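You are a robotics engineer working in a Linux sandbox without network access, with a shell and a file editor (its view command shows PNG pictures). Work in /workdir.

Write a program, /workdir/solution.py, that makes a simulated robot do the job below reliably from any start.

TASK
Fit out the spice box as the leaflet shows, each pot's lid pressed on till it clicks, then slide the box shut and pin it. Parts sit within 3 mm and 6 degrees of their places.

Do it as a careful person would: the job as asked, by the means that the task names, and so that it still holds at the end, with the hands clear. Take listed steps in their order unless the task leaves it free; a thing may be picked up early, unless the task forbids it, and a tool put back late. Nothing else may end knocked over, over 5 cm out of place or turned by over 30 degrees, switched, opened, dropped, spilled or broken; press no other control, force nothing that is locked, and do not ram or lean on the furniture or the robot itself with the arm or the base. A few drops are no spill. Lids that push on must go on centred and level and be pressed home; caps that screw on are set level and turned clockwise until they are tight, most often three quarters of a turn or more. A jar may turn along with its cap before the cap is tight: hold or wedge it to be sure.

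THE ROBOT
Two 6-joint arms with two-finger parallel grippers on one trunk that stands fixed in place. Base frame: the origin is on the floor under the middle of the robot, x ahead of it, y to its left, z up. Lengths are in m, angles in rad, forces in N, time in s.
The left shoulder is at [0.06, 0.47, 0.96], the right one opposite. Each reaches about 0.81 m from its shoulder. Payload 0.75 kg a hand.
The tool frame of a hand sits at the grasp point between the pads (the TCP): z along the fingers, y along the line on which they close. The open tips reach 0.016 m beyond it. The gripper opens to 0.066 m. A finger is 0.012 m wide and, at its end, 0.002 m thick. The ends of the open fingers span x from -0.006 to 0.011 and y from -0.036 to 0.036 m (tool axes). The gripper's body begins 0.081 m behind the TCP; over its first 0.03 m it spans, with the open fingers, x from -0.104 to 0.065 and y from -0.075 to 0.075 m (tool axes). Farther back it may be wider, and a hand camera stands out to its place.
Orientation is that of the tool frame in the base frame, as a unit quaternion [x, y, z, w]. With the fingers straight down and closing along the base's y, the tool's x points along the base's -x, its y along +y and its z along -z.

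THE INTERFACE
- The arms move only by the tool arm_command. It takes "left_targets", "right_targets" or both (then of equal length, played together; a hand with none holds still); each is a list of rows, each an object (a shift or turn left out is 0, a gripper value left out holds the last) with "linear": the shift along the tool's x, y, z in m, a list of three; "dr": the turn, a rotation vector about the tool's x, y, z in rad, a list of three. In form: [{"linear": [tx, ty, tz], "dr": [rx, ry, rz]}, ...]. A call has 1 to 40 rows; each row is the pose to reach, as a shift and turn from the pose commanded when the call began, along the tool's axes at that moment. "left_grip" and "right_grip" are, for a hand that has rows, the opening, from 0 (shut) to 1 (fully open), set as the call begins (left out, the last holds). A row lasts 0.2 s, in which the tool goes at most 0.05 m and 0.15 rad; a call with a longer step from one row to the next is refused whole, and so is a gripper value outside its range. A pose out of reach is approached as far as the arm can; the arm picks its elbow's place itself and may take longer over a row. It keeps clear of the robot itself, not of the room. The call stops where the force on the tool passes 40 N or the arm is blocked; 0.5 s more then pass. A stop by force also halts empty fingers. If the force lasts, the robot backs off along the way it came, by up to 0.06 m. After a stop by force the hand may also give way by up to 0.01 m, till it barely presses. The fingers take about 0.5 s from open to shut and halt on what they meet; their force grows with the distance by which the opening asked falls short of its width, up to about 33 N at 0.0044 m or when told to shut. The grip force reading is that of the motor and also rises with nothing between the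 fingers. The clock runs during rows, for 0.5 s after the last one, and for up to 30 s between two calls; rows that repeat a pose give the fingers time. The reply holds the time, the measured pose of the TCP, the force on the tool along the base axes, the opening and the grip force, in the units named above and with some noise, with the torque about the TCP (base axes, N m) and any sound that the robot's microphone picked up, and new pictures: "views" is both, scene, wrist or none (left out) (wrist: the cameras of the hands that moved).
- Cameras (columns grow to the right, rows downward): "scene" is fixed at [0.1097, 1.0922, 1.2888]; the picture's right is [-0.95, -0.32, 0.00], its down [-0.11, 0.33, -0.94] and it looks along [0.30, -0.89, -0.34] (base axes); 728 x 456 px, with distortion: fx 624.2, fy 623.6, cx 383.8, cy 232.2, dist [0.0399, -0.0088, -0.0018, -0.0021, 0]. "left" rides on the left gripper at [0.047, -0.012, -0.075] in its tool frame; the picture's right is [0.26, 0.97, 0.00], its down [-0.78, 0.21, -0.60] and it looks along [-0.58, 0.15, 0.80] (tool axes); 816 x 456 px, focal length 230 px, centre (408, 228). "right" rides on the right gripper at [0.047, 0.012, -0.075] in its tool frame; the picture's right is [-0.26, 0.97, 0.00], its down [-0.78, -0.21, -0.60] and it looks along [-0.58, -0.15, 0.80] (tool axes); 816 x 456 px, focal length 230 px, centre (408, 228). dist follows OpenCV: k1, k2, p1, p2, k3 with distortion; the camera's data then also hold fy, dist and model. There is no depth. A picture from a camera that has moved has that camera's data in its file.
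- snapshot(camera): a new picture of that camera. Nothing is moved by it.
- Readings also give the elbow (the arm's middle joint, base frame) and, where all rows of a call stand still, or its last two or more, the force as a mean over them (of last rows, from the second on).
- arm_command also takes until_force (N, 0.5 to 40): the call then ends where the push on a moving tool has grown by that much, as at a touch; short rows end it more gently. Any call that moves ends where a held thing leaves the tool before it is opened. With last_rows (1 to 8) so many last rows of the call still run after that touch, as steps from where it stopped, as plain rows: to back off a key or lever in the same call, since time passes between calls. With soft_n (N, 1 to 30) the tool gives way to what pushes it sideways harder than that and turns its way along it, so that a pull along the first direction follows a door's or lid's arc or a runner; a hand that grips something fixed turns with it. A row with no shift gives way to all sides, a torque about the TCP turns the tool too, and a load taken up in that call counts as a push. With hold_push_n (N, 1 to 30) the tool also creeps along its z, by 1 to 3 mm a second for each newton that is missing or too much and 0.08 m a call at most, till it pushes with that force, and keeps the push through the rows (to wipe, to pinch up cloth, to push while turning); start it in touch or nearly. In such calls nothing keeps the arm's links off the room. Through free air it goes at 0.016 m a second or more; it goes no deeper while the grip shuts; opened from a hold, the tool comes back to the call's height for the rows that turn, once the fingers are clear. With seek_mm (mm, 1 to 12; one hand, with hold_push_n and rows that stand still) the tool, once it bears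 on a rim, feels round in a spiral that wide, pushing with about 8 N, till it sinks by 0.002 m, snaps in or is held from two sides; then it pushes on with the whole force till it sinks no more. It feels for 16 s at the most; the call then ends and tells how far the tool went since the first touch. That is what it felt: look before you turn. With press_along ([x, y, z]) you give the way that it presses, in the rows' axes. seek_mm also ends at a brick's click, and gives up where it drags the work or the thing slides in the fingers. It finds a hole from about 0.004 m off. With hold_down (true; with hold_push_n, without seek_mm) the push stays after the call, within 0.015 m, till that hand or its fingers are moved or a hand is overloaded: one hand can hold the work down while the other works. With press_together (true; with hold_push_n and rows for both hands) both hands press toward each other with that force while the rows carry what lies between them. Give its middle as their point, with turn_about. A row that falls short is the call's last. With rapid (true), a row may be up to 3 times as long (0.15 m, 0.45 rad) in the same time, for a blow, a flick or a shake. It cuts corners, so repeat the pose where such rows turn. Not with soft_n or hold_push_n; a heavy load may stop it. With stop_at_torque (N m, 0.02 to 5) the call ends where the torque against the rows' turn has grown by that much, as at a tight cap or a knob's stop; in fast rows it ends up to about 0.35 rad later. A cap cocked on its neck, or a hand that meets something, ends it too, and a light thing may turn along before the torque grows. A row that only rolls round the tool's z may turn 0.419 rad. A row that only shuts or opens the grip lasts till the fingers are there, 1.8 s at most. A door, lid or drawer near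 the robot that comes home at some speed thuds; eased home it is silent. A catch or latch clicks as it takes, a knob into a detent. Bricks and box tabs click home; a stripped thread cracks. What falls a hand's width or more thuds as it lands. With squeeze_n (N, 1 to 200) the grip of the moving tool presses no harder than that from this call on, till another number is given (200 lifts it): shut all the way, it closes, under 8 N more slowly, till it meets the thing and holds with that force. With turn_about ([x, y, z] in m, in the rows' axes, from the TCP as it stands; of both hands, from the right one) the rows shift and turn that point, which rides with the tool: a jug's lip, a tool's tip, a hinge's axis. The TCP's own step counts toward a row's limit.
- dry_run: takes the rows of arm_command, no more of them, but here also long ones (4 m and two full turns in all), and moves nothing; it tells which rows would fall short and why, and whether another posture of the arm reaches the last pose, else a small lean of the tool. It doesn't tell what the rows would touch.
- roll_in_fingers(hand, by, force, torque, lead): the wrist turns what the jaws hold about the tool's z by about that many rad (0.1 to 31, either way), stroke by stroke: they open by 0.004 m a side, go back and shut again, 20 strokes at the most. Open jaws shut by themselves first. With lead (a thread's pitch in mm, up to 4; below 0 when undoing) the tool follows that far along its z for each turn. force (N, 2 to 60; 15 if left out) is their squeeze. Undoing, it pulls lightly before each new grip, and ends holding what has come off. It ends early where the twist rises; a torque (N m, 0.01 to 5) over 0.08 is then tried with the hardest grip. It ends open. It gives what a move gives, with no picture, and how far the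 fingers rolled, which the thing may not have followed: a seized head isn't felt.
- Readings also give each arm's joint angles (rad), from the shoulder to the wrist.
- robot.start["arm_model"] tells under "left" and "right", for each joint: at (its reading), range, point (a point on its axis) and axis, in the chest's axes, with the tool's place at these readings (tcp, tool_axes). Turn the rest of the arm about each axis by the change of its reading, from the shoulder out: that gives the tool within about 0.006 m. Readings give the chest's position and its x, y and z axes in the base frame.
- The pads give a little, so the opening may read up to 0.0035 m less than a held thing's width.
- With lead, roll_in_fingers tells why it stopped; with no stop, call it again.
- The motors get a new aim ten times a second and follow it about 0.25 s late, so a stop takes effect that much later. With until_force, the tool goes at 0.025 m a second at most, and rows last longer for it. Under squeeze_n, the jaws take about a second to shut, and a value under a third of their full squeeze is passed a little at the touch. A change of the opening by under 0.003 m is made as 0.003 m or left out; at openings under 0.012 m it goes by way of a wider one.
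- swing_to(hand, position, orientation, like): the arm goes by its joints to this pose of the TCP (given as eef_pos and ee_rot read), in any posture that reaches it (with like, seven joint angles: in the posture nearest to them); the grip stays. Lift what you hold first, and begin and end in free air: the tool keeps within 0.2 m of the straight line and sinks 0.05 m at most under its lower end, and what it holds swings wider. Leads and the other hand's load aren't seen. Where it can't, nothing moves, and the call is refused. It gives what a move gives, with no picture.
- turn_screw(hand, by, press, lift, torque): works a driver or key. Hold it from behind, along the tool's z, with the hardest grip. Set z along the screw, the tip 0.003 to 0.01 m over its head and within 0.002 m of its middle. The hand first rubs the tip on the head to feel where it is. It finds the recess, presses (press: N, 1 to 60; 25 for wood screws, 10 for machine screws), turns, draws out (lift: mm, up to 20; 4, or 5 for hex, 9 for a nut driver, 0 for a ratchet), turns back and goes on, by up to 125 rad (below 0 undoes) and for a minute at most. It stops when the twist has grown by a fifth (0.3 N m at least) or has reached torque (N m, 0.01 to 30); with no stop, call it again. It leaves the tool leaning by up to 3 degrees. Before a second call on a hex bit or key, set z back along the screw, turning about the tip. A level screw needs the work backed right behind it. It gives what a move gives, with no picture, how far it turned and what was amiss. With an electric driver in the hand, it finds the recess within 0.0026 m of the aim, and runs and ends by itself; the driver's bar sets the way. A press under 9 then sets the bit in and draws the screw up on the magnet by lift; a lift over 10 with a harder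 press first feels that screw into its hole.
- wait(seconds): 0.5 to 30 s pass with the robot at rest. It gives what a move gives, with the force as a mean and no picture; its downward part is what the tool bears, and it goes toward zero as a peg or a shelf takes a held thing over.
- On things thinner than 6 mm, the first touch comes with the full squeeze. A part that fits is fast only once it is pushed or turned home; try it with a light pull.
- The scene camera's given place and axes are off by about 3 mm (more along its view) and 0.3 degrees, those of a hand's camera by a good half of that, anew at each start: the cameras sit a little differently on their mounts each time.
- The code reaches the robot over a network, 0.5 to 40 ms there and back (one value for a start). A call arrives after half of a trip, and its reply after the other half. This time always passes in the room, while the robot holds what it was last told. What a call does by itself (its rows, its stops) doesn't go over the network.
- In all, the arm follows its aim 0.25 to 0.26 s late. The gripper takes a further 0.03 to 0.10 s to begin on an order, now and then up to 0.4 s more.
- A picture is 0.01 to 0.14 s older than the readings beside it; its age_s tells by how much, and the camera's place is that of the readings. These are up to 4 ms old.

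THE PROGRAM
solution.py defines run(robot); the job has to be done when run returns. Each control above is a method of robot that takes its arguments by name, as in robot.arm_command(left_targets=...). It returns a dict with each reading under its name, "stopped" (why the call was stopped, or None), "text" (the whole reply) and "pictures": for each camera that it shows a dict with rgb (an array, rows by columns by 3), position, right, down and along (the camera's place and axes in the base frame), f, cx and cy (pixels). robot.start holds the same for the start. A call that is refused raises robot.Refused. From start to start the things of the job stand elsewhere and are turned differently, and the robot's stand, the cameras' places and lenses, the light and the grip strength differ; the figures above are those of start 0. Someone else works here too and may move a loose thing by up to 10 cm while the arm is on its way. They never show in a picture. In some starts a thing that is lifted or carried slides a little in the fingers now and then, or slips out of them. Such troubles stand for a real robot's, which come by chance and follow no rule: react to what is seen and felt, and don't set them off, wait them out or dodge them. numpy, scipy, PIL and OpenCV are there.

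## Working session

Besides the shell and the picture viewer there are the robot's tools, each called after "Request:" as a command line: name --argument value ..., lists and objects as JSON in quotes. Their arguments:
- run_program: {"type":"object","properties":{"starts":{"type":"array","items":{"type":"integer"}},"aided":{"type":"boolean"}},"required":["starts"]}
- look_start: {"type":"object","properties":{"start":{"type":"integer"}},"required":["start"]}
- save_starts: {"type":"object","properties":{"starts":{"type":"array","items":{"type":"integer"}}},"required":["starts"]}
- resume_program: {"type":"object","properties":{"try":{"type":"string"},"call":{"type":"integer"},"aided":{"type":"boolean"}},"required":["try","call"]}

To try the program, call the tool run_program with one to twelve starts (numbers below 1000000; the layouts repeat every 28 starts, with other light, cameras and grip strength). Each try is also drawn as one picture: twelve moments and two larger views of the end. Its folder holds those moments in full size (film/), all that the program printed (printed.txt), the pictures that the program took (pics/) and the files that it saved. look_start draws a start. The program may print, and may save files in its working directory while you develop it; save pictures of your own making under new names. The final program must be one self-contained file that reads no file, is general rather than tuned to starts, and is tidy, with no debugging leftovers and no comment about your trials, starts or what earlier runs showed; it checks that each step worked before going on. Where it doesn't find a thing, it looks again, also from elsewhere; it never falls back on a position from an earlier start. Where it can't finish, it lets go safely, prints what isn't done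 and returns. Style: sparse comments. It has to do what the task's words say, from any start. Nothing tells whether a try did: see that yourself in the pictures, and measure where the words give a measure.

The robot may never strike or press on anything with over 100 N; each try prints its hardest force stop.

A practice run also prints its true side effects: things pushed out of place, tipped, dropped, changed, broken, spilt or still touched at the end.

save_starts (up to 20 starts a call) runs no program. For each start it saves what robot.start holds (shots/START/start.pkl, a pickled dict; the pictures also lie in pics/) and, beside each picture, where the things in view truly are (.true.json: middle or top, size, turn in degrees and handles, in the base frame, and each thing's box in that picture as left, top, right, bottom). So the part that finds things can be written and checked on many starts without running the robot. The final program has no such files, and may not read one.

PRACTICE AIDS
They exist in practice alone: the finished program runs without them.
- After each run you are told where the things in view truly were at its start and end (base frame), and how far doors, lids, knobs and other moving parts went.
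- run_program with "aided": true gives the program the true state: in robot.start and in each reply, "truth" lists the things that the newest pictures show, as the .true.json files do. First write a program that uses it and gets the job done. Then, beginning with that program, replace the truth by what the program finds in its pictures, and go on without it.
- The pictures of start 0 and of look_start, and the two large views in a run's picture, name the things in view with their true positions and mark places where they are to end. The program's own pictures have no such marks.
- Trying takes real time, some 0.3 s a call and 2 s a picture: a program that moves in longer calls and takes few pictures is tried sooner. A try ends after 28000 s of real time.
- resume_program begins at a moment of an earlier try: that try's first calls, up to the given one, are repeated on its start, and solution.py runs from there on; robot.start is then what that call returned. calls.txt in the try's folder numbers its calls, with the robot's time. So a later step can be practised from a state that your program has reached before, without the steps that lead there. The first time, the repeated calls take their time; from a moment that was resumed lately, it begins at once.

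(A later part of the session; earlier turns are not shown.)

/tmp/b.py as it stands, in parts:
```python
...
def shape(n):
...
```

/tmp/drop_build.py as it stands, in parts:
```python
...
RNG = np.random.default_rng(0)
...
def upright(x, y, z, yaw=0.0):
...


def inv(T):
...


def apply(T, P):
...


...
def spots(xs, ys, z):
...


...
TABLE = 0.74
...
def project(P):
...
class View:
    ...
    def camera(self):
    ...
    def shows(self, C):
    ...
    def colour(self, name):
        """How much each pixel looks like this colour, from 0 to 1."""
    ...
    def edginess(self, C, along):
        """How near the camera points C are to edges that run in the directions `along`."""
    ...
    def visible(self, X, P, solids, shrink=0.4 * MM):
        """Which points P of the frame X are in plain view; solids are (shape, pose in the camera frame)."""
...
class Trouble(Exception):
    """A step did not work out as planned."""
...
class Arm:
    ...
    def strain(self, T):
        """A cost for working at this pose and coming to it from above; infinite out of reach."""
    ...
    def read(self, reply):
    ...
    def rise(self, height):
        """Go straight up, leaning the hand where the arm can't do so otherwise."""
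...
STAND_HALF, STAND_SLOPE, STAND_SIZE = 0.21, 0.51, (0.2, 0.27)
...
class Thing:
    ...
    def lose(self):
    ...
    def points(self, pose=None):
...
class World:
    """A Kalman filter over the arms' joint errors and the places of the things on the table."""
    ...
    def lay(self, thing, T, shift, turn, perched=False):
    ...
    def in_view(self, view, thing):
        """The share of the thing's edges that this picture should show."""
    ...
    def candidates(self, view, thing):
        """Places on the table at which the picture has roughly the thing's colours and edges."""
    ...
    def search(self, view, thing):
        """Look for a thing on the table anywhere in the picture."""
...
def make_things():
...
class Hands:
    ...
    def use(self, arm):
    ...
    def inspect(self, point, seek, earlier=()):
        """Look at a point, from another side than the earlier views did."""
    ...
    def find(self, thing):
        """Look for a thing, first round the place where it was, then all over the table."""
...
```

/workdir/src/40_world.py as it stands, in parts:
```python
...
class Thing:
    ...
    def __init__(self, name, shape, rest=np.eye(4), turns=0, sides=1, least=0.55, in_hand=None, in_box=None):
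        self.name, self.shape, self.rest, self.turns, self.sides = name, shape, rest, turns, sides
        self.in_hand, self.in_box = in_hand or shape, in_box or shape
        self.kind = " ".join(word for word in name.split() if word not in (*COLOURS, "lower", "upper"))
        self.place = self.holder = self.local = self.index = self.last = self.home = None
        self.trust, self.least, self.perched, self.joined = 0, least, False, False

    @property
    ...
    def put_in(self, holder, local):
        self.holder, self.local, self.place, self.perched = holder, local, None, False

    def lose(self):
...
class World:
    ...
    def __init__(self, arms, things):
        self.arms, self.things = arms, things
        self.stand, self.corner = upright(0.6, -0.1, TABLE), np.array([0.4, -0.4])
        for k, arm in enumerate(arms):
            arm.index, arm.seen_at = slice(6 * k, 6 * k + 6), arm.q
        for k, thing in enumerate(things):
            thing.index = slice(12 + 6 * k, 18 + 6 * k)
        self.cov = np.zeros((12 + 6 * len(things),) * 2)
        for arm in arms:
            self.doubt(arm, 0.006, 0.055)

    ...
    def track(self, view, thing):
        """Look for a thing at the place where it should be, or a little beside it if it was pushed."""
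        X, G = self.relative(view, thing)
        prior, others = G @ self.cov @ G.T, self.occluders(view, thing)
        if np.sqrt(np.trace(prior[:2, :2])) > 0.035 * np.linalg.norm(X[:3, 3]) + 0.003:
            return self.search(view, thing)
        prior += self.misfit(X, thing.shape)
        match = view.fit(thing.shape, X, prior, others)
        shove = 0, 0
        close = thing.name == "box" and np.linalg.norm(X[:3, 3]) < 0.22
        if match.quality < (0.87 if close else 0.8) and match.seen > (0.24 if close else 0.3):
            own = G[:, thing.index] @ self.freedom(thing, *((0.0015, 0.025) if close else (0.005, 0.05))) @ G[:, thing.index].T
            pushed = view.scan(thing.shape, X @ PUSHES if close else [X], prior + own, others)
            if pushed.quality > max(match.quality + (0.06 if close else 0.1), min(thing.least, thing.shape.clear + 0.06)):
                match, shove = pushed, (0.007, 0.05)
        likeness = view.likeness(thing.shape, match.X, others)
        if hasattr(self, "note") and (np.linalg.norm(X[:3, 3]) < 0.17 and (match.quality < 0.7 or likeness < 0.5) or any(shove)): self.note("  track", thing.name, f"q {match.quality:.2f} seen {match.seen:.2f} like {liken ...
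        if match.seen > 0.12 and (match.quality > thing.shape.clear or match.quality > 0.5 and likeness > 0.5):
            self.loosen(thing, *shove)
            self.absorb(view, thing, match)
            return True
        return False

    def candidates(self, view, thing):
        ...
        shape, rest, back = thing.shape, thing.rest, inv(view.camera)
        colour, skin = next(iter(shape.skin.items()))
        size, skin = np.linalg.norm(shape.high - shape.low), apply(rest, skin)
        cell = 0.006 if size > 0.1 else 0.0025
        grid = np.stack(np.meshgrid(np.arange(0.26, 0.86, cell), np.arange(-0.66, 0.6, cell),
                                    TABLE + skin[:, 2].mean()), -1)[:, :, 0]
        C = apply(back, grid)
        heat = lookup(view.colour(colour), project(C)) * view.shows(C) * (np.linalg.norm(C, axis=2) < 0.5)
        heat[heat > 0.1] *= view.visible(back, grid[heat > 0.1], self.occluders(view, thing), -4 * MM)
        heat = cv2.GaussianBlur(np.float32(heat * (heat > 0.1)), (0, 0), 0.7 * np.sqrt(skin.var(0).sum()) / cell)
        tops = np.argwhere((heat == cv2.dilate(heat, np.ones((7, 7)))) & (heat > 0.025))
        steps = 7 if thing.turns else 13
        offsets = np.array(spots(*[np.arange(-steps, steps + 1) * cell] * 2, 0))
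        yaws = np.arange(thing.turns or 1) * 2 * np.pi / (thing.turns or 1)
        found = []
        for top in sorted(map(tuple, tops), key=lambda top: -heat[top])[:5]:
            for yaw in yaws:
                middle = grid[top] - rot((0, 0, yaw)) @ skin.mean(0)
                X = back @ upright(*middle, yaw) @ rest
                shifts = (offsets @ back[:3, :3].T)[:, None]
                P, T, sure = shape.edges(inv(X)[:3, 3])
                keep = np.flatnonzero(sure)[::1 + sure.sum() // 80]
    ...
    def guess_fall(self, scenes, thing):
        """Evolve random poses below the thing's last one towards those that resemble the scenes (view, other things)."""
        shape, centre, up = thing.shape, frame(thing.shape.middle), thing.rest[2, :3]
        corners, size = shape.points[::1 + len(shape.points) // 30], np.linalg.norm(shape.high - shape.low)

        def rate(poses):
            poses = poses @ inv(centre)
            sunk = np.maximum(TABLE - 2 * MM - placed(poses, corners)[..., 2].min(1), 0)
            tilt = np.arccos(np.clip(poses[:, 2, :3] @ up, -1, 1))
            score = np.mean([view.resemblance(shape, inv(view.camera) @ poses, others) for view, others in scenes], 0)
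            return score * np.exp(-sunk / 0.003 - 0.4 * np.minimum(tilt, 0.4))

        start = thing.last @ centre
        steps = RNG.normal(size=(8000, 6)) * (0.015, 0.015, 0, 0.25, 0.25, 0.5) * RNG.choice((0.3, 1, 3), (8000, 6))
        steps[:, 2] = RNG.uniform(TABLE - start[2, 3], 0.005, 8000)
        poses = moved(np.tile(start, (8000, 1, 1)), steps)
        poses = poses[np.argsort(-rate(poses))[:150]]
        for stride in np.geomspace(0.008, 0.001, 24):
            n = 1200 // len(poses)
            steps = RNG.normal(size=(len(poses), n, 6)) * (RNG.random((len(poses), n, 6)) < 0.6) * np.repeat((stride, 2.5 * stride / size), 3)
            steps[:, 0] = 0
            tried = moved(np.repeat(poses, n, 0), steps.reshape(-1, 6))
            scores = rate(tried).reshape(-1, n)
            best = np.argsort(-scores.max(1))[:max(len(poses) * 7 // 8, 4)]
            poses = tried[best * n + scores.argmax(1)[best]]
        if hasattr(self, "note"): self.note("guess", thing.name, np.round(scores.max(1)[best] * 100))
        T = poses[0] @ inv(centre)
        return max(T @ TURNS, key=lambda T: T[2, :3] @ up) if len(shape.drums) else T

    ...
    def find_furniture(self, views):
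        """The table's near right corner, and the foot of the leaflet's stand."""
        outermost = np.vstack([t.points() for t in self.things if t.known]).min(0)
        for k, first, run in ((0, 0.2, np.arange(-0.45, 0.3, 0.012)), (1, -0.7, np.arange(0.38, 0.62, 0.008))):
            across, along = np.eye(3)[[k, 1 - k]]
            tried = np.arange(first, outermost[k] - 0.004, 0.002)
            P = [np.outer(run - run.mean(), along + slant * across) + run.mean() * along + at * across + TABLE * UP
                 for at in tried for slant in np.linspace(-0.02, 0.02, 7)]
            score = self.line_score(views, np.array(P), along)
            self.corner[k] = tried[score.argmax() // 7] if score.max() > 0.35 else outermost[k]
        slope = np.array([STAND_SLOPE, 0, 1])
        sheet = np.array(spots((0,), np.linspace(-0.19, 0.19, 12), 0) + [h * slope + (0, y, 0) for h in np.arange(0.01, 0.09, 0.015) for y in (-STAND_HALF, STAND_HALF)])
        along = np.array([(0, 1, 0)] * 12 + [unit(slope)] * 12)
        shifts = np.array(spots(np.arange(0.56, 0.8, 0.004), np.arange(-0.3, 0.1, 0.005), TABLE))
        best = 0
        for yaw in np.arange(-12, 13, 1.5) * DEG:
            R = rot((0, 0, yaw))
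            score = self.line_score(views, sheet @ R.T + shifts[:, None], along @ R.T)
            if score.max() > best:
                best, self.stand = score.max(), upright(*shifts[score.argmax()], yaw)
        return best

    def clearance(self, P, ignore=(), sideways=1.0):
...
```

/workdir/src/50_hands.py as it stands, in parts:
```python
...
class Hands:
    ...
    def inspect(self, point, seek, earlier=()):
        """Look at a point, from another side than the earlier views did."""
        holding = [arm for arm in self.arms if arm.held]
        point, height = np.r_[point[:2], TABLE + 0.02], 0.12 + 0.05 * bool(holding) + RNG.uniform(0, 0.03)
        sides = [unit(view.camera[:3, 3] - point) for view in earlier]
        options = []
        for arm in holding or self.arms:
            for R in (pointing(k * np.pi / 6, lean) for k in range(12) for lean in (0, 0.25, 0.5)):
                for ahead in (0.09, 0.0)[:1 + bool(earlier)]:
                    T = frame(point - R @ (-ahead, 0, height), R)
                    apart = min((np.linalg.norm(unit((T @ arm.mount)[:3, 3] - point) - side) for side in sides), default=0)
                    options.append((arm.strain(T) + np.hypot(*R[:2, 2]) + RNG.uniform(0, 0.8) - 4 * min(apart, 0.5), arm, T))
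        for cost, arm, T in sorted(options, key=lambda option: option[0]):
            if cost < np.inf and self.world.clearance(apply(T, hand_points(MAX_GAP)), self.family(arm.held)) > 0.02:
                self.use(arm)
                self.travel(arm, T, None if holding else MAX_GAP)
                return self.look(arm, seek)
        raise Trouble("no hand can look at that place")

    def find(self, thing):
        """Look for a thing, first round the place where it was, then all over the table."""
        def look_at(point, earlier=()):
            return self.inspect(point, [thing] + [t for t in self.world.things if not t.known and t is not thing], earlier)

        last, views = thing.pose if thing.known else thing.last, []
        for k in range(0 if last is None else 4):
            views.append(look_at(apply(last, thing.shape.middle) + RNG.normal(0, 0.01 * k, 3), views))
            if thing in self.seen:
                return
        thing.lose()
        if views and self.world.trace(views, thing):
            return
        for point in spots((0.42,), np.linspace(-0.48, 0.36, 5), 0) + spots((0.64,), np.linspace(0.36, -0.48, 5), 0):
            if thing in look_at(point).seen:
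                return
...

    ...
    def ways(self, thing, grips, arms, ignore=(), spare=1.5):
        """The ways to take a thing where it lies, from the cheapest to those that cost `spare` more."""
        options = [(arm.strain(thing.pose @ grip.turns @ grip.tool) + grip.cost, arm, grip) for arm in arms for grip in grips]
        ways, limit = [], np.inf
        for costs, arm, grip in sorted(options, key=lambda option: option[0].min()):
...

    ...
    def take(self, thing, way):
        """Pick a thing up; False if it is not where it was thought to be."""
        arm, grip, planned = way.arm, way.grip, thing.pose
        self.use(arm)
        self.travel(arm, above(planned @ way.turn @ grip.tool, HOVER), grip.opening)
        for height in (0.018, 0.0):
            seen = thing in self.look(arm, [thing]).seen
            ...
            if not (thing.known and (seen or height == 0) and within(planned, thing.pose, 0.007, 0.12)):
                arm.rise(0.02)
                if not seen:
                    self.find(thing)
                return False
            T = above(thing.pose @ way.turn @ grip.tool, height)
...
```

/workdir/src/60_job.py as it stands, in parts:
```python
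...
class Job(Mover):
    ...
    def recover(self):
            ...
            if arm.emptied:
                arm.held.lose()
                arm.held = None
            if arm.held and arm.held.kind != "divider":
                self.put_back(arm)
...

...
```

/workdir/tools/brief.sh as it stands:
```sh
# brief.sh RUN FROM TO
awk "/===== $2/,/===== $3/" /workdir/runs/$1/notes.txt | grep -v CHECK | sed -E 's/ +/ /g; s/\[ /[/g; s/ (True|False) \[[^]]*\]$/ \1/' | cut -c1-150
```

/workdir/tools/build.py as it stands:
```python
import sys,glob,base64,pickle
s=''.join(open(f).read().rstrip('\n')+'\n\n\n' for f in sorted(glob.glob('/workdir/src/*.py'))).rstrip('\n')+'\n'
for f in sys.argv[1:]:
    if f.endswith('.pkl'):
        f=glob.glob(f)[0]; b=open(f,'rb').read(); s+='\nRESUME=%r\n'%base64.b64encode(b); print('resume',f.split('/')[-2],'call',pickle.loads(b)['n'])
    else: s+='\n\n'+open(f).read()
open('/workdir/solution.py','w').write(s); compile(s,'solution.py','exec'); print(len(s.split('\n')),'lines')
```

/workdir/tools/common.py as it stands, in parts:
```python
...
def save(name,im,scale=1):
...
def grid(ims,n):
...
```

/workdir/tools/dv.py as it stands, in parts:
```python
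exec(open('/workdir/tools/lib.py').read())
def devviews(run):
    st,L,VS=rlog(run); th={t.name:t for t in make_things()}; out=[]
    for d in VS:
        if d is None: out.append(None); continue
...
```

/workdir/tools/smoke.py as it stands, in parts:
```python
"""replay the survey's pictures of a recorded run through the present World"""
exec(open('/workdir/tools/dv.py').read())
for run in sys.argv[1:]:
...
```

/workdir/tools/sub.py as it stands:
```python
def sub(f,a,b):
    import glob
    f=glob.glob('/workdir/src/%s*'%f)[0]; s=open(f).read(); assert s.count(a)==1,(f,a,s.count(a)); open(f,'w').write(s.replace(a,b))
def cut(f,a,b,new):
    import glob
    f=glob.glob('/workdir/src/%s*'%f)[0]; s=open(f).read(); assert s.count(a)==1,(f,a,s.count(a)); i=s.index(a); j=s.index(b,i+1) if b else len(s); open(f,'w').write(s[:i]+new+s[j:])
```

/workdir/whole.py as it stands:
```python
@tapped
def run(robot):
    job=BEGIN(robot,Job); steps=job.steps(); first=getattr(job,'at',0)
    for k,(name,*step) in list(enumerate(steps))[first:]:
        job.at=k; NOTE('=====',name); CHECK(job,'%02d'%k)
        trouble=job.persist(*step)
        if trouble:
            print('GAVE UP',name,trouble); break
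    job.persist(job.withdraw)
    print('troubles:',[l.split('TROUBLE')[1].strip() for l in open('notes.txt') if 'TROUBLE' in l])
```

```bash
cd /workdir; cat tools/lib.py | head -80; export OMP_NUM_THREADS=1 OPENBLAS_NUM_THREADS=1; python3 tools/build.py; grep -n "TROUBLE\|=====" runs/027_start7/notes.txt | head -40
```

```text
import sys,glob,time
sys.path.insert(0,'/workdir/tools')
for f in sorted(glob.glob('/workdir/src/*.py')): exec(compile(open(f).read(),f,'exec'))
from common import *
np.set_printoptions(suppress=True,linewidth=170,precision=2)
class Fake:
    def __init__(s,st): s.start=st
def draw(view,items,s=2,gam=.8,crop=None,mask=True):
    """items: (shape,X[,others])"""
    im=cv2.resize(((view.rgb/255.)**gam*255).astype('u1'),None,fx=s,fy=s,interpolation=cv2.INTER_CUBIC)
    if mask:
        m=cv2.resize(view.free,None,fx=s,fy=s,interpolation=cv2.INTER_NEAREST); cv2.drawContours(im,cv2.findContours(m,cv2.RETR_LIST,cv2.CHAIN_APPROX_NONE)[0],-1,(255,0,255),1)
    for it in items:
        sh,X=it[:2]; P,T,_=sh.edges(inv(X)[:3,3]); ok=view.visible(X,P,[(sh,X)]+[o[:2] for o in items if o is not it])
        for q in project(apply(X,P[ok])): cv2.circle(im,tuple(np.round(((q+.5)*s-.5)*16).astype(int)),12,(0,255,255),-1,cv2.LINE_AA,4)
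    if crop is not None:
        c,w,h=crop; x=int(np.clip(c[0]*s-w/2,0,im.shape[1]-w)); y=int(np.clip(c[1]*s-h/2,0,im.shape[0]-h)); im=im[y:y+h,x:x+w]
    return im
def cov(*s): return np.diag(np.array(s,float)**2)
def shapefit(views,maker,par,free,iters=8):
    """views: [view,X]"""
    par=dict(par); m=len(free)
    for it in range(iters):
        sh=maker(**par); H=np.eye(m+6*len(views)); H[m:,m:]*=1e3; g=np.zeros(len(H)); rs=[]
        alt=[maker(**{**par,k:par[k]+1e-4}) for k in free]
        for j,(v,X,*oth) in enumerate(views):
            eye=inv(X)[:3,3]; P,T,_=sh.edges(eye); ok=v.visible(X,P,[(sh,X)]+oth); C=apply(X,P[ok])
            n,J3=image_motion(X[:3,:3],C,T[ok]@X[:3,:3].T); off,w=v.peaks(project(C),n,3)
            e=w*np.exp(-.5*(off/(1.5 if it<iters/2 else .7))**2); k=e.argmax(1); r=np.arange(len(k)); ww=e[r,k]; o=off[r,k]
            J=np.zeros((len(k),len(H))); J[:,m+6*j:m+6*j+6]=np.c_[J3,np.cross(P[ok],J3)]
            for i,a in enumerate(alt):
                P2,_,_=a.edges(eye)
                if len(P2)==len(P): J[:,i]=((P2-P)[ok]*J3).sum(1)/1e-4
            H+=J.T@(ww[:,None]*J); g+=J.T@(ww*o); rs.append(ww.mean())
        d=np.linalg.solve(H,g)
        for i,k in enumerate(free): par[k]+=d[i]
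        for j,v in enumerate(views): v[1]=v[1]@nudge(d[m+6*j:m+6*j+6])
    print({k:round(float(v),2) for k,v in par.items()},np.round(rs,2))
    return par
def truth_of(T):
    out={}
    for t in T:
        n=t['name']
        n={'spice box':'box','locking pin':'pin'}.get(n,n).replace('spice pot','pot')
        if 'rack' in n: n='rack'
        if 'sliding' in n: n='sliding lid'
        out[n]=t
    return out
def drawworld(w,v,s=1,**k):
    b=inv(v.camera); return draw(v,[(t.shape,b@t.pose) for t in w.things if t.known],s,**k)
def survey_data(run):
    st,L=rlog(run); A={h:Arm(Fake(st),h) for h in('left','right')}; T=list(st['truth'])
    S=[(list(r['pictures'])[0],r) for tag,r,c in L if tag=='survey']
    for h,r in S: T+=r['truth']
    for h,a in A.items(): calibrate_camera(a,[(st['pictures'][h]['rgb'],.0661)])
    return st,A,S,truth_of(T[::-1]),T
def truth_world(A,tr,T,i):
    w=World(list(A.values()),make_things()); th={t.name:t for t in w.things}
    for t in w.things:
        if t.name in tr and t.name!='rack':
            c=tr[t.name]; w.lay(t,(*c['centre'][:2],(c['yaw']+(-90 if t.name=='pin' else 0))*DEG),.003 if t.name=='pin' else .0005,.008)
    xs=sorted({tuple(t['centre'][:2]) for t in T if 'divider' in t['name']})
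    w.lay(th['rack'],(*np.mean(xs,0),0),.0005,.002)
    th['lower divider'].put_in(th['rack'],upright(-.02,0,.006,np.pi/2)); th['upper divider'].put_in(th['rack'],upright(.02,0,.006,np.pi/2))
    return w,th
RUNS=sorted(d.split('/')[-1] for d in glob.glob('/workdir/runs/00[78]_*'))
2013 lines
2:[0 v-1] ===== find the parts
8:[51 v25] ===== fit the lower divider
10:[73 v35] TROUBLE the blue pot is nowhere to be seen
13:[95 v45] TROUBLE the blue pot is nowhere to be seen
52:[166 v64] ===== fit the upper divider
82:[208 v77] ===== set in the red pot
98:[232 v84] ===== set in the yellow pot
123:[274 v95] ===== set in the green pot
148:[312 v106] ===== set in the blue pot
165:[331 v113] ===== press on the red lid
202:[401 v129] ===== press on the yellow lid
240:[466 v145] ===== press on the green lid
252:[486 v149] TROUBLE simulated slip of the green pot lid
285:[539 v165] ===== press on the blue lid
322:[602 v181] ===== slide the box shut
331:[620 v184] TROUBLE simulated slip of the sliding lid
361:[677 v200] ===== pin it
371:[693 v203] TROUBLE simulated slip of the pin
```

```bash
cd /workdir; export OMP_NUM_THREADS=1 OPENBLAS_NUM_THREADS=1; cat > /tmp/c1.py <<'E'
exec(open('/workdir/tools/dv.py').read())
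st,L,V,th=devviews('027_start7')
def world_at(v):
    w=World([v.arm],make_things()); w.cov*=0.01
    for t in w.things:
        if t.name in v.d['X']: w.lay(t,v.camera@v.d['X'][t.name],.002,.02)
    return w,{t.name:t for t in w.things}
ims=[]
for k in range(0,46):
    v=V[k]; w,T=world_at(v); C=apply(inv(v.camera),(0.339,-0.027,0.76))
    if not v.shows(C[None])[0]: continue
    t0=time.time(); c=w.candidates(v,T['blue pot'])
    print(k,project(C).round(),round(np.linalg.norm(C),2),[x[:2,3].round(3) for x in c],'%.2f'%(time.time()-t0), w.search(v,T['blue pot']))
    if k in (0,12,28): ims.append(np.vstack([v.rgb,np.repeat((v.colour('blue')*255).astype('u1')[...,None],3,2)]))
save('a',np.hstack(ims))
E
python3 /tmp/c1.py
```

```text
0 [476.  81.] 0.29 [] 0.14 False
1 [476.  80.] 0.29 [] 0.11 False
10 [723.  25.] 0.41 [array([ 0.33, -0.02])] 0.13 False
11 [719.  26.] 0.41 [array([ 0.34, -0.02])] 0.11 False
12 [316.  70.] 0.31 [] 0.13 False
13 [317.  69.] 0.31 [] 0.13 False
22 [29.  5.] 0.45 [array([ 0.34, -0.03])] 0.13 False
23 [34.  8.] 0.45 [array([ 0.34, -0.03])] 0.12 False
28 [446. 124.] 0.22 [] 0.13 False
40 [308. 365.] 0.57 [] 0.15 False
```

View /workdir/v/a.png

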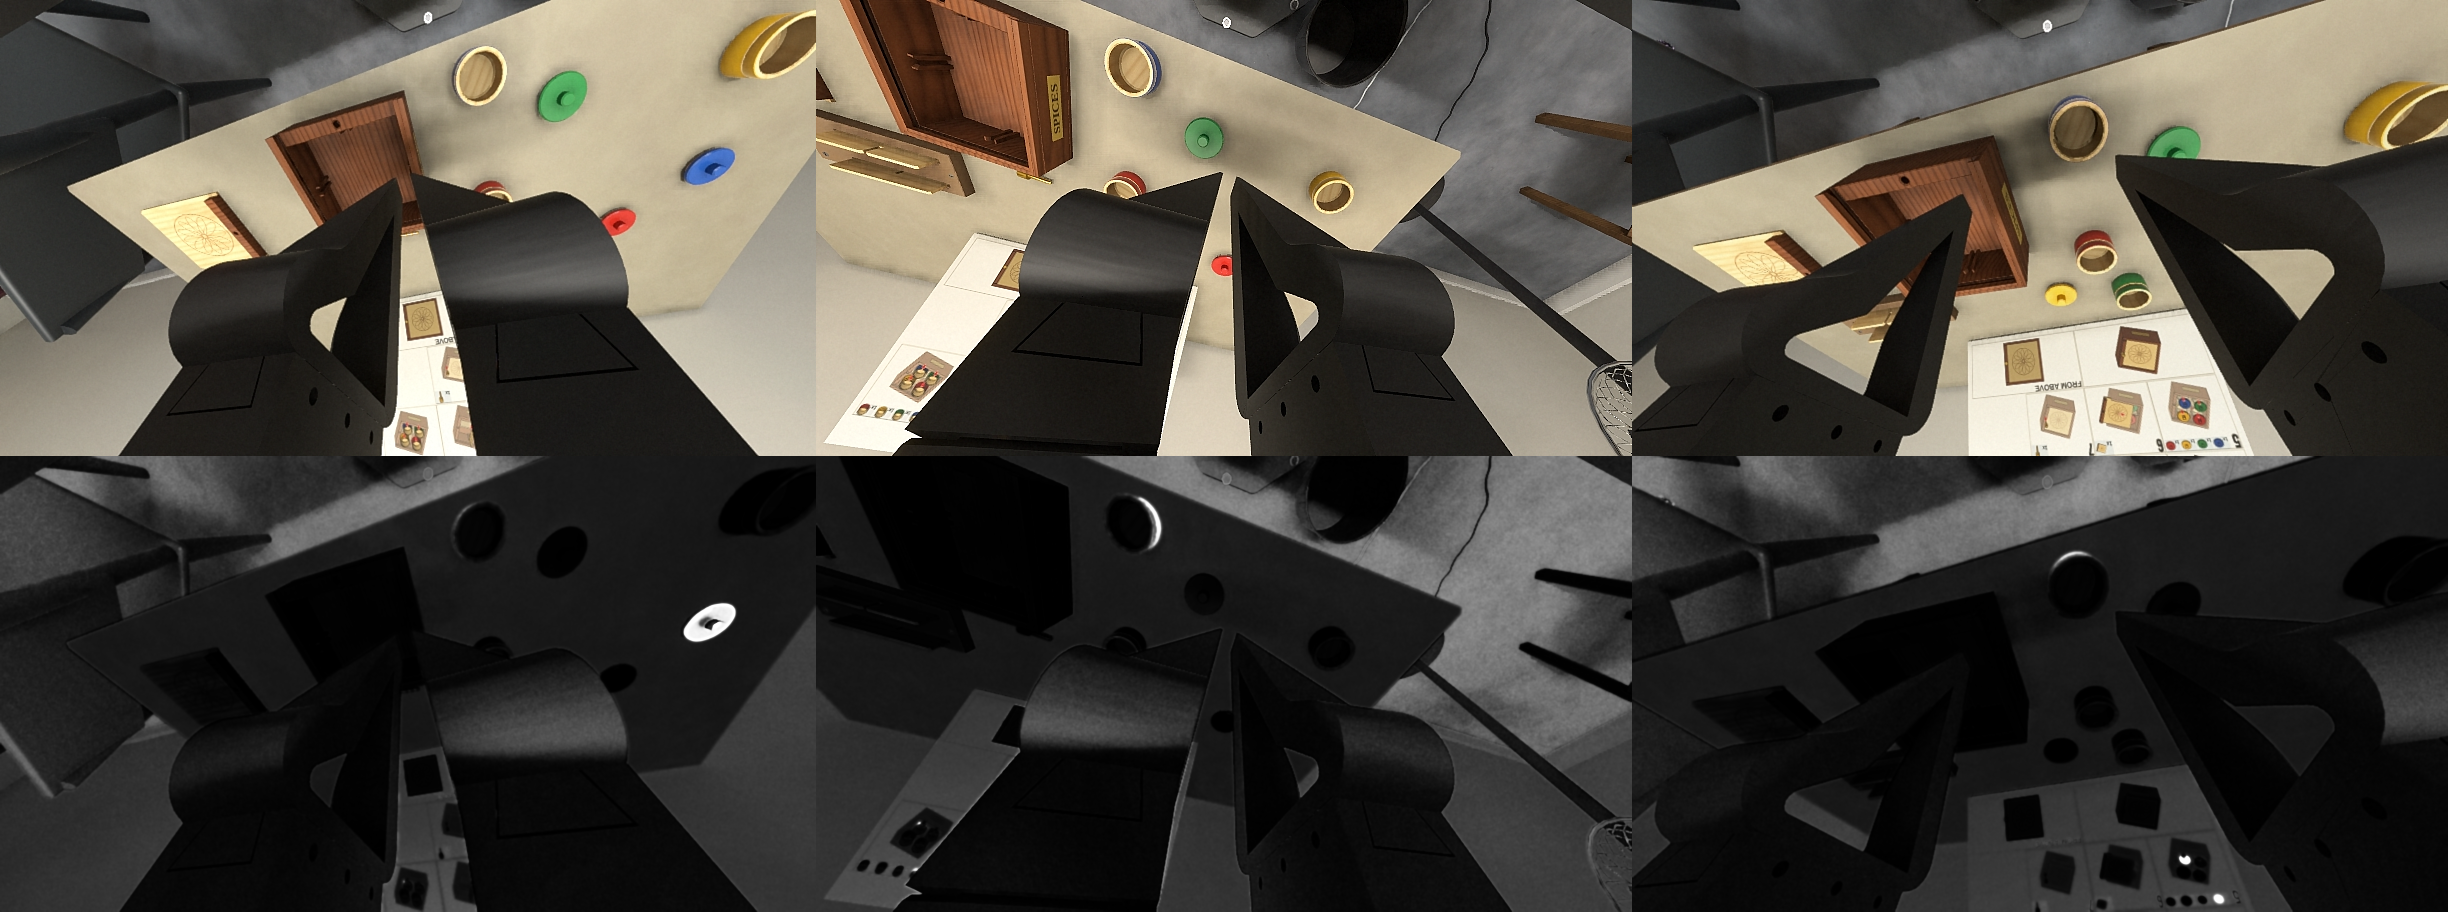

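```bash
cd /workdir; export OMP_NUM_THREADS=1 OPENBLAS_NUM_THREADS=1; cp -r src src_027; python3 - <<'E'
exec(open('/workdir/tools/sub.py').read())
sub('40','''        tops = np.argwhere((heat == cv2.dilate(heat, np.ones((7, 7)))) & (heat > 0.025))
        steps = 7 if thing.turns else 13
        offsets = np.array(spots(*[np.arange(-steps, steps + 1) * cell] * 2, 0))
''','''        warm = heat > 0.02
        if not thing.turns and warm.any():
            ring = apply(back, grid[warm][:, None] + shape.points[:60:4] - skin.mean(0))
            heat[warm] = heat[warm] ** 0.25 * view.edginess(ring, shape.tangents[:60:4] @ back[:3, :3].T).mean(1)
        tops = np.argwhere((heat == cv2.dilate(heat, np.ones((7, 7)))) & warm)
        offsets = np.array(spots(*[np.arange(-7, 8) * cell] * 2, 0))
''')
E
python3 /tmp/c1.py
cat > /tmp/c2.py <<'E'
import sys
src=sys.argv[1]
exec(open('/workdir/tools/dv.py').read().replace("exec(open('/workdir/tools/lib.py').read())","exec(open('/workdir/tools/lib.py').read().replace('/workdir/src/','/workdir/%s/'))"%src))
import collections
tot=collections.Counter(); 
for run in sys.argv[2:]:
    st,L,V,th=devviews(run); last=V[23]; P={n:last.camera@X for n,X in last.d['X'].items()}
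    for k in range(0,24,2):
        v=V[k]
        for n in P:
            if 'pot' not in n or n not in v.d['X']: continue
            w=World([v.arm],make_things()); w.cov*=0.01; T={t.name:t for t in w.things}
            for t in w.things:
                if t.name in v.d['X']: w.lay(t,v.camera@v.d['X'][t.name],.002,.02)
            t=T[n]; want=t.pose; sh=w.in_view(v,t)
            if sh<0.7 or np.linalg.norm(v.d['X'][n][:3,3])>0.4: continue
            t.lose(); ok=w.search(v,t); r='ok' if ok and np.linalg.norm((t.pose-want)[:2,3])<0.015 else 'wrong' if ok else 'miss'
            tot[n,r]+=1
        v.cache.clear()
print(src,sorted(tot.items()))
E
(python3 /tmp/c2.py src_027 027_start7 027_start1 027_start4 024_start133 024_start141 027_start9 & python3 /tmp/c2.py src 027_start7 027_start1 027_start4 024_start133 024_start141 027_start9; wait)
```

```text
0 [476.  81.] 0.29 [array([ 0.34, -0.03])] 0.14 False
1 [476.  80.] 0.29 [array([ 0.34, -0.03])] 0.13 False
10 [723.  25.] 0.41 [array([ 0.34, -0.02]), array([ 0.33, -0.06])] 0.13 False
11 [719.  26.] 0.41 [array([ 0.34, -0.02]), array([ 0.33, -0.06])] 0.12 False
12 [316.  70.] 0.31 [array([ 0.34, -0.03])] 0.14 True
13 [317.  69.] 0.31 [array([ 0.34, -0.03])] 0.15 True
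22 [29.  5.] 0.45 [array([ 0.34, -0.03]), array([0.34, 0.01])] 0.15 False
23 [34.  8.] 0.45 [array([ 0.34, -0.03]), array([0.34, 0.01])] 0.14 False
28 [446. 124.] 0.22 [array([ 0.34, -0.03]), array([0.69, 0.03])] 0.15 False
40 [308. 365.] 0.57 [array([0.53, 0.27])] 0.17 False
src_027 [(('blue pot', 'miss'), 2), (('blue pot', 'ok'), 5), (('blue pot lid', 'ok'), 13), (('green pot', 'ok'), 10), (('green pot lid', 'ok'), 10), (('red pot', 'miss'), 1), (('red pot', 'ok'), 13), (('red pot lid', 'ok'), 16), (('yellow pot', 'miss'), 1), (('yellow pot', 'ok'), 11), (('yellow pot lid', 'ok'), 13)]bash:  9571 Killed                     python3 /tmp/c2.py src 027_start7 027_start1 027_start4 024_start133 024_start141 027_start9
```

```bash
cd /workdir; export OMP_NUM_THREADS=1 OPENBLAS_NUM_THREADS=1; free -g | head -2; sed -i 's/def devviews(run):/def devviews(run,n=None):/; s/    for d in VS:/    for d in VS[:n]:/' tools/dv.py; sed -i 's/devviews(run)/devviews(run,24)/' /tmp/c2.py; sed -i 's/devviews(run)/devviews(run,24)/' tools/smoke.py;  python3 /tmp/c2.py src 027_start7 027_start1 027_start4 024_start133 024_start141 027_start9; du -sh runs; df -h /workdir | tail -1
```

```text
               total        used        free      shared  buff/cache   available
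Mem:               3           0           3           0           0           3
src [(('blue pot', 'miss'), 1), (('blue pot', 'ok'), 6), (('blue pot lid', 'ok'), 13), (('green pot', 'ok'), 10), (('green pot lid', 'ok'), 10), (('red pot', 'miss'), 1), (('red pot', 'ok'), 13), (('red pot lid', 'ok'), 16), (('yellow pot', 'miss'), 1), (('yellow pot', 'ok'), 11), (('yellow pot lid', 'ok'), 13)]
12G	runs
/dev/vda        252G   15G   67G  18% /
```

```bash
cd /workdir; bash tools/brief.sh 027_start0 "pin it" "xx" | head -70; cat runs/027_start0/printed.txt | cut -c1-600 | tail -5
```

```text
[695 v189] ===== pin it
[696 v189] fetch pin None
[696 v189] relocate pin present inf ('right', np.float64(2.19), 0.95, array([450. , -538. , -1570.8]), 'total 1.86')
[698 v190] take pin True
[700 v191] take pin True
[703 v191] err [-0.5 -0.4 -0.1 -9.5 -2.1 -5.6]
[704 v191] gap 12.3 [0.1 -0.1 0.2 -7.2 -6. -5.2]
[706 v192] feel pin q 0.89 0.89 seen 0.71 gap 12.3 [1.3 0.2 -1.3 6. 20.5 6.1]
[709 v192] DROPPED pin [632.8 -268.8 799.7 -239.2 1588.4 143.1] box [72.3 -184.3 59.7] gap 0.0
[709 v192] TROUBLE simulated slip of the pin
[712 v193] fetch pin None
[712 v193] relocate pin present inf ('right', np.float64(1.11), 0.45, array([468. , -520. , -1570.8]), 'total 1.71')
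[714 v194] track rack q 0.65 seen 0.24 like 0.00 False
[714 v194] track pin q 0.38 seen 0.80 like 0.44 False
[714 v194] take pin False None
[719 v196] fetch pin None
[719 v196] relocate pin present inf ('right', np.float64(1.15), 0.45, array([468. , -520. , -1570.8]), 'total 1.71')
[721 v197] track rack q 0.70 seen 0.14 like 0.00 False
[721 v197] track pin q 0.58 seen 0.74 like 0.55 [1. 8.3 1.2 211.7 5.7 -0. ]
[721 v197] take pin True
[722 v197] fetch pin None
[722 v197] relocate pin present inf ('right', np.float64(1.1), 0.45, array([468. , -520. , -1570.8]), 'total 1.71')
[724 v198] track rack q 0.76 seen 0.21 like 0.00 False
[724 v198] track pin q 0.42 seen 0.73 like 0.48 False
[724 v198] take pin False
[727 v199] fetch pin None
[727 v199] relocate pin present inf ('right', np.float64(1.09), 0.45, array([468. , -520. , -1570.8]), 'total 1.71')
[729 v200] track rack q 0.71 seen 0.23 like 0.00 False
[729 v200] track pin q 0.55 seen 0.73 like 0.50 False
[729 v200] take pin False
[732 v201] track pin q 0.73 seen 0.73 like 0.63 [4.1 -4. 2.1 -69.9 8.3 -0.1]
[732 v201] fetch pin None
[732 v201] relocate pin present inf ('right', np.float64(1.11), 0.45, array([468. , -520. , -1570.8]), 'total 1.71')
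[734 v202] track rack q 0.82 seen 0.19 like 0.00 False
[734 v202] track pin q 0.56 seen 0.74 like 0.53 False
[734 v202] take pin True
[740 v203] track rack q 0.76 seen 0.18 like 0.00 False
[740 v203] track pin q 0.47 seen 0.72 like 0.46 False
[740 v203] take pin True
[741 v203] fetch pin None
[741 v203] TROUBLE no hand can look at that place
[742 v203] fetch pin None
[742 v203] TROUBLE no hand can look at that place
[743 v203] fetch pin None
[743 v203] TROUBLE no hand can look at that place
[744 v203] fetch pin None
[744 v203] TROUBLE no hand can look at that place
[744 v203] fetch pin None
[744 v203] TROUBLE no hand can look at that place
[744 v203] fetch pin None
[744 v203] TROUBLE no hand can look at that place
[744 v203] fetch pin None
[744 v203] TROUBLE no hand can look at that place
[745 v203] real 1335 s
GAVE UP pin it no hand can look at that place
troubles: ['simulated slip of the yellow pot lid', 'simulated slip of the sliding lid', 'simulated slip of the pin', 'no hand can look at that place', 'no hand can look at that place', 'no hand can look at that place', 'no hand can look at that place', 'no hand can look at that place', 'no hand can look at that place', 'no hand can look at that place']
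```

```bash
cd /workdir; export OMP_NUM_THREADS=1 OPENBLAS_NUM_THREADS=1; python3 - <<'E'
exec(open('/workdir/tools/sub.py').read())
sub('40','''        if match.seen > 0.12 and (match.quality > thing.shape.clear or match.quality > 0.5 and likeness > 0.5):''',
'''        if match.seen > 0.12 and match.quality > max(0.5, thing.shape.clear - 0.4 * likeness):''')
sub('40','''        self.trust, self.least, self.perched, self.joined = 0, least, False, False
''','''        self.trust, self.misses, self.least = 0, 0, least
        self.fallen = self.perched = self.joined = False
''')
sub('40','''        self.holder, self.local, self.place, self.perched = holder, local, None, False
''','''        self.holder, self.local, self.place, self.misses = holder, local, None, 0
        self.fallen = self.perched = False
''')
sub('40','''        steps[:, 2] = RNG.uniform(TABLE - start[2, 3], 0.005, 8000)
''','''        steps[:, 2] = RNG.uniform(TABLE, max(start[2, 3] + 0.005, TABLE + 0.03), 8000) - start[2, 3]
''')
sub('40','''        heat[heat > 0.1] *= view.visible(''','''        x, y, _ = np.moveaxis(apply(inv(self.stand), grid), -1, 0)
        heat *= (x < 0.01) | (np.abs(y) > STAND_HALF) | (not self.surveyed)
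        heat[heat > 0.1] *= view.visible(''')
sub('40','''        self.stand, self.corner = upright(0.6, -0.1, TABLE), np.array([0.4, -0.4])
''','''        self.stand, self.corner, self.surveyed = upright(0.6, -0.1, TABLE), np.array([0.4, -0.4]), False
''')
sub('40','''                best, self.stand = score.max(), upright(*shifts[score.argmax()], yaw)
        return best
''','''                best, self.stand = score.max(), upright(*shifts[score.argmax()], yaw)
        self.surveyed = True
''')
sub('50','''        raise Trouble("no hand can look at that place")
''','''        if point[0] < 0.4:
            raise Trouble("no hand can look at that place")
        return self.inspect(point - (0.06, 0, 0), seek, earlier)
''')
sub('50','''        last, views = thing.pose if thing.known else thing.last, []
''','''        last, views = thing.pose if thing.known else thing.last, []
        propped = thing.fallen and thing.misses % 3 == 2
''')
sub('50','''            if thing in self.seen:
                return
        thing.lose()
''','''            if thing in self.seen and not propped:
                return
        thing.lose()
''')
sub('50','''                arm.rise(0.02)
                if not seen:
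                    self.find(thing)
''','''                arm.rise(0.02)
                if not seen or thing.fallen:
                    self.find(thing)
''')
sub('50','''        arm, grip, planned = way.arm, way.grip, thing.pose
        self.use(arm)
''','''        arm, grip, planned = way.arm, way.grip, thing.pose
        thing.misses += 1
        self.use(arm)
''')
sub('50','''        """The ways to take a thing where it lies, from the cheapest to those that cost `spare` more."""
        options = [(arm.strain(thing.pose @ grip.turns @ grip.tool) + grip.cost, arm, grip) for arm in arms for grip in grips]
''','''        """The ways to take a thing where it lies, from the cheapest to those that cost `spare` more; misses shuffle them."""
        whim = 0.5 * np.clip(thing.misses - 1, 0, 4)
        options = [(arm.strain(thing.pose @ grip.turns @ grip.tool) + grip.cost + RNG.uniform(0, whim, len(grip.turns)), arm, grip)
                   for arm in arms for grip in grips]
''')
sub('60','''                arm.held.lose()
                arm.held = None
''','''                arm.held.lose()
                arm.held.fallen, arm.held = True, None
''')
E
grep -n "find_furniture" src/* tools/*.py | head; python3 tools/smoke.py 024_start141; python3 tools/sim.py -m 0 1 2>&1 | tail -5; python3 tools/build.py tools/dev.py whole.py
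```

```text
src/40_world.py:336:    def find_furniture(self, views):
src/50_hands.py:135:        world.find_furniture(views[::2])
tools/ev_survey.py:22:    t1=time.time(); sc=w.find_furniture(V[::2] if len(V)>8 else V); t1=time.time()-t1; lf=[t for n,t in tr.items() if 'leaflet' in n][0]
tools/smoke.py:10:    w.note=print; [w.orient(views,t) for t in w.things[:2]]; w.find_furniture(views[::2]); print(w.corner,twist(w.stand)*1000)
024_start141 11 s [('box', 0.2), ('rack', 30.0), ('sliding lid', 0.2), ('red pot', 0.1), ('yellow pot', 0.1), ('green pot', 0.1), ('blue pot', 0.6), ('red pot lid', 0.1), ('yellow pot lid', 0.2), ('green pot lid', 0.2), ('blue pot lid', 0.2), ('pin', 0.2)]
orient box 7 [91.33 76.03 68.77 66.49]
orient rack 8 [88.67 72.67]
[ 0.35 -0.62] [ 716.   -185.    740.      0.      0.     26.18]
0 ok 10s {'calls': 307, 'looks': 167, 'takes': 24, 'moved': 2} box moves 1 troubles 0 box [434.0, -294.0, 90]
1 ok 8s {'calls': 278, 'looks': 153, 'takes': 20, 'moved': 1} box moves 1 troubles 0 box [506.0, -168.0, -120]
2097 lines
```

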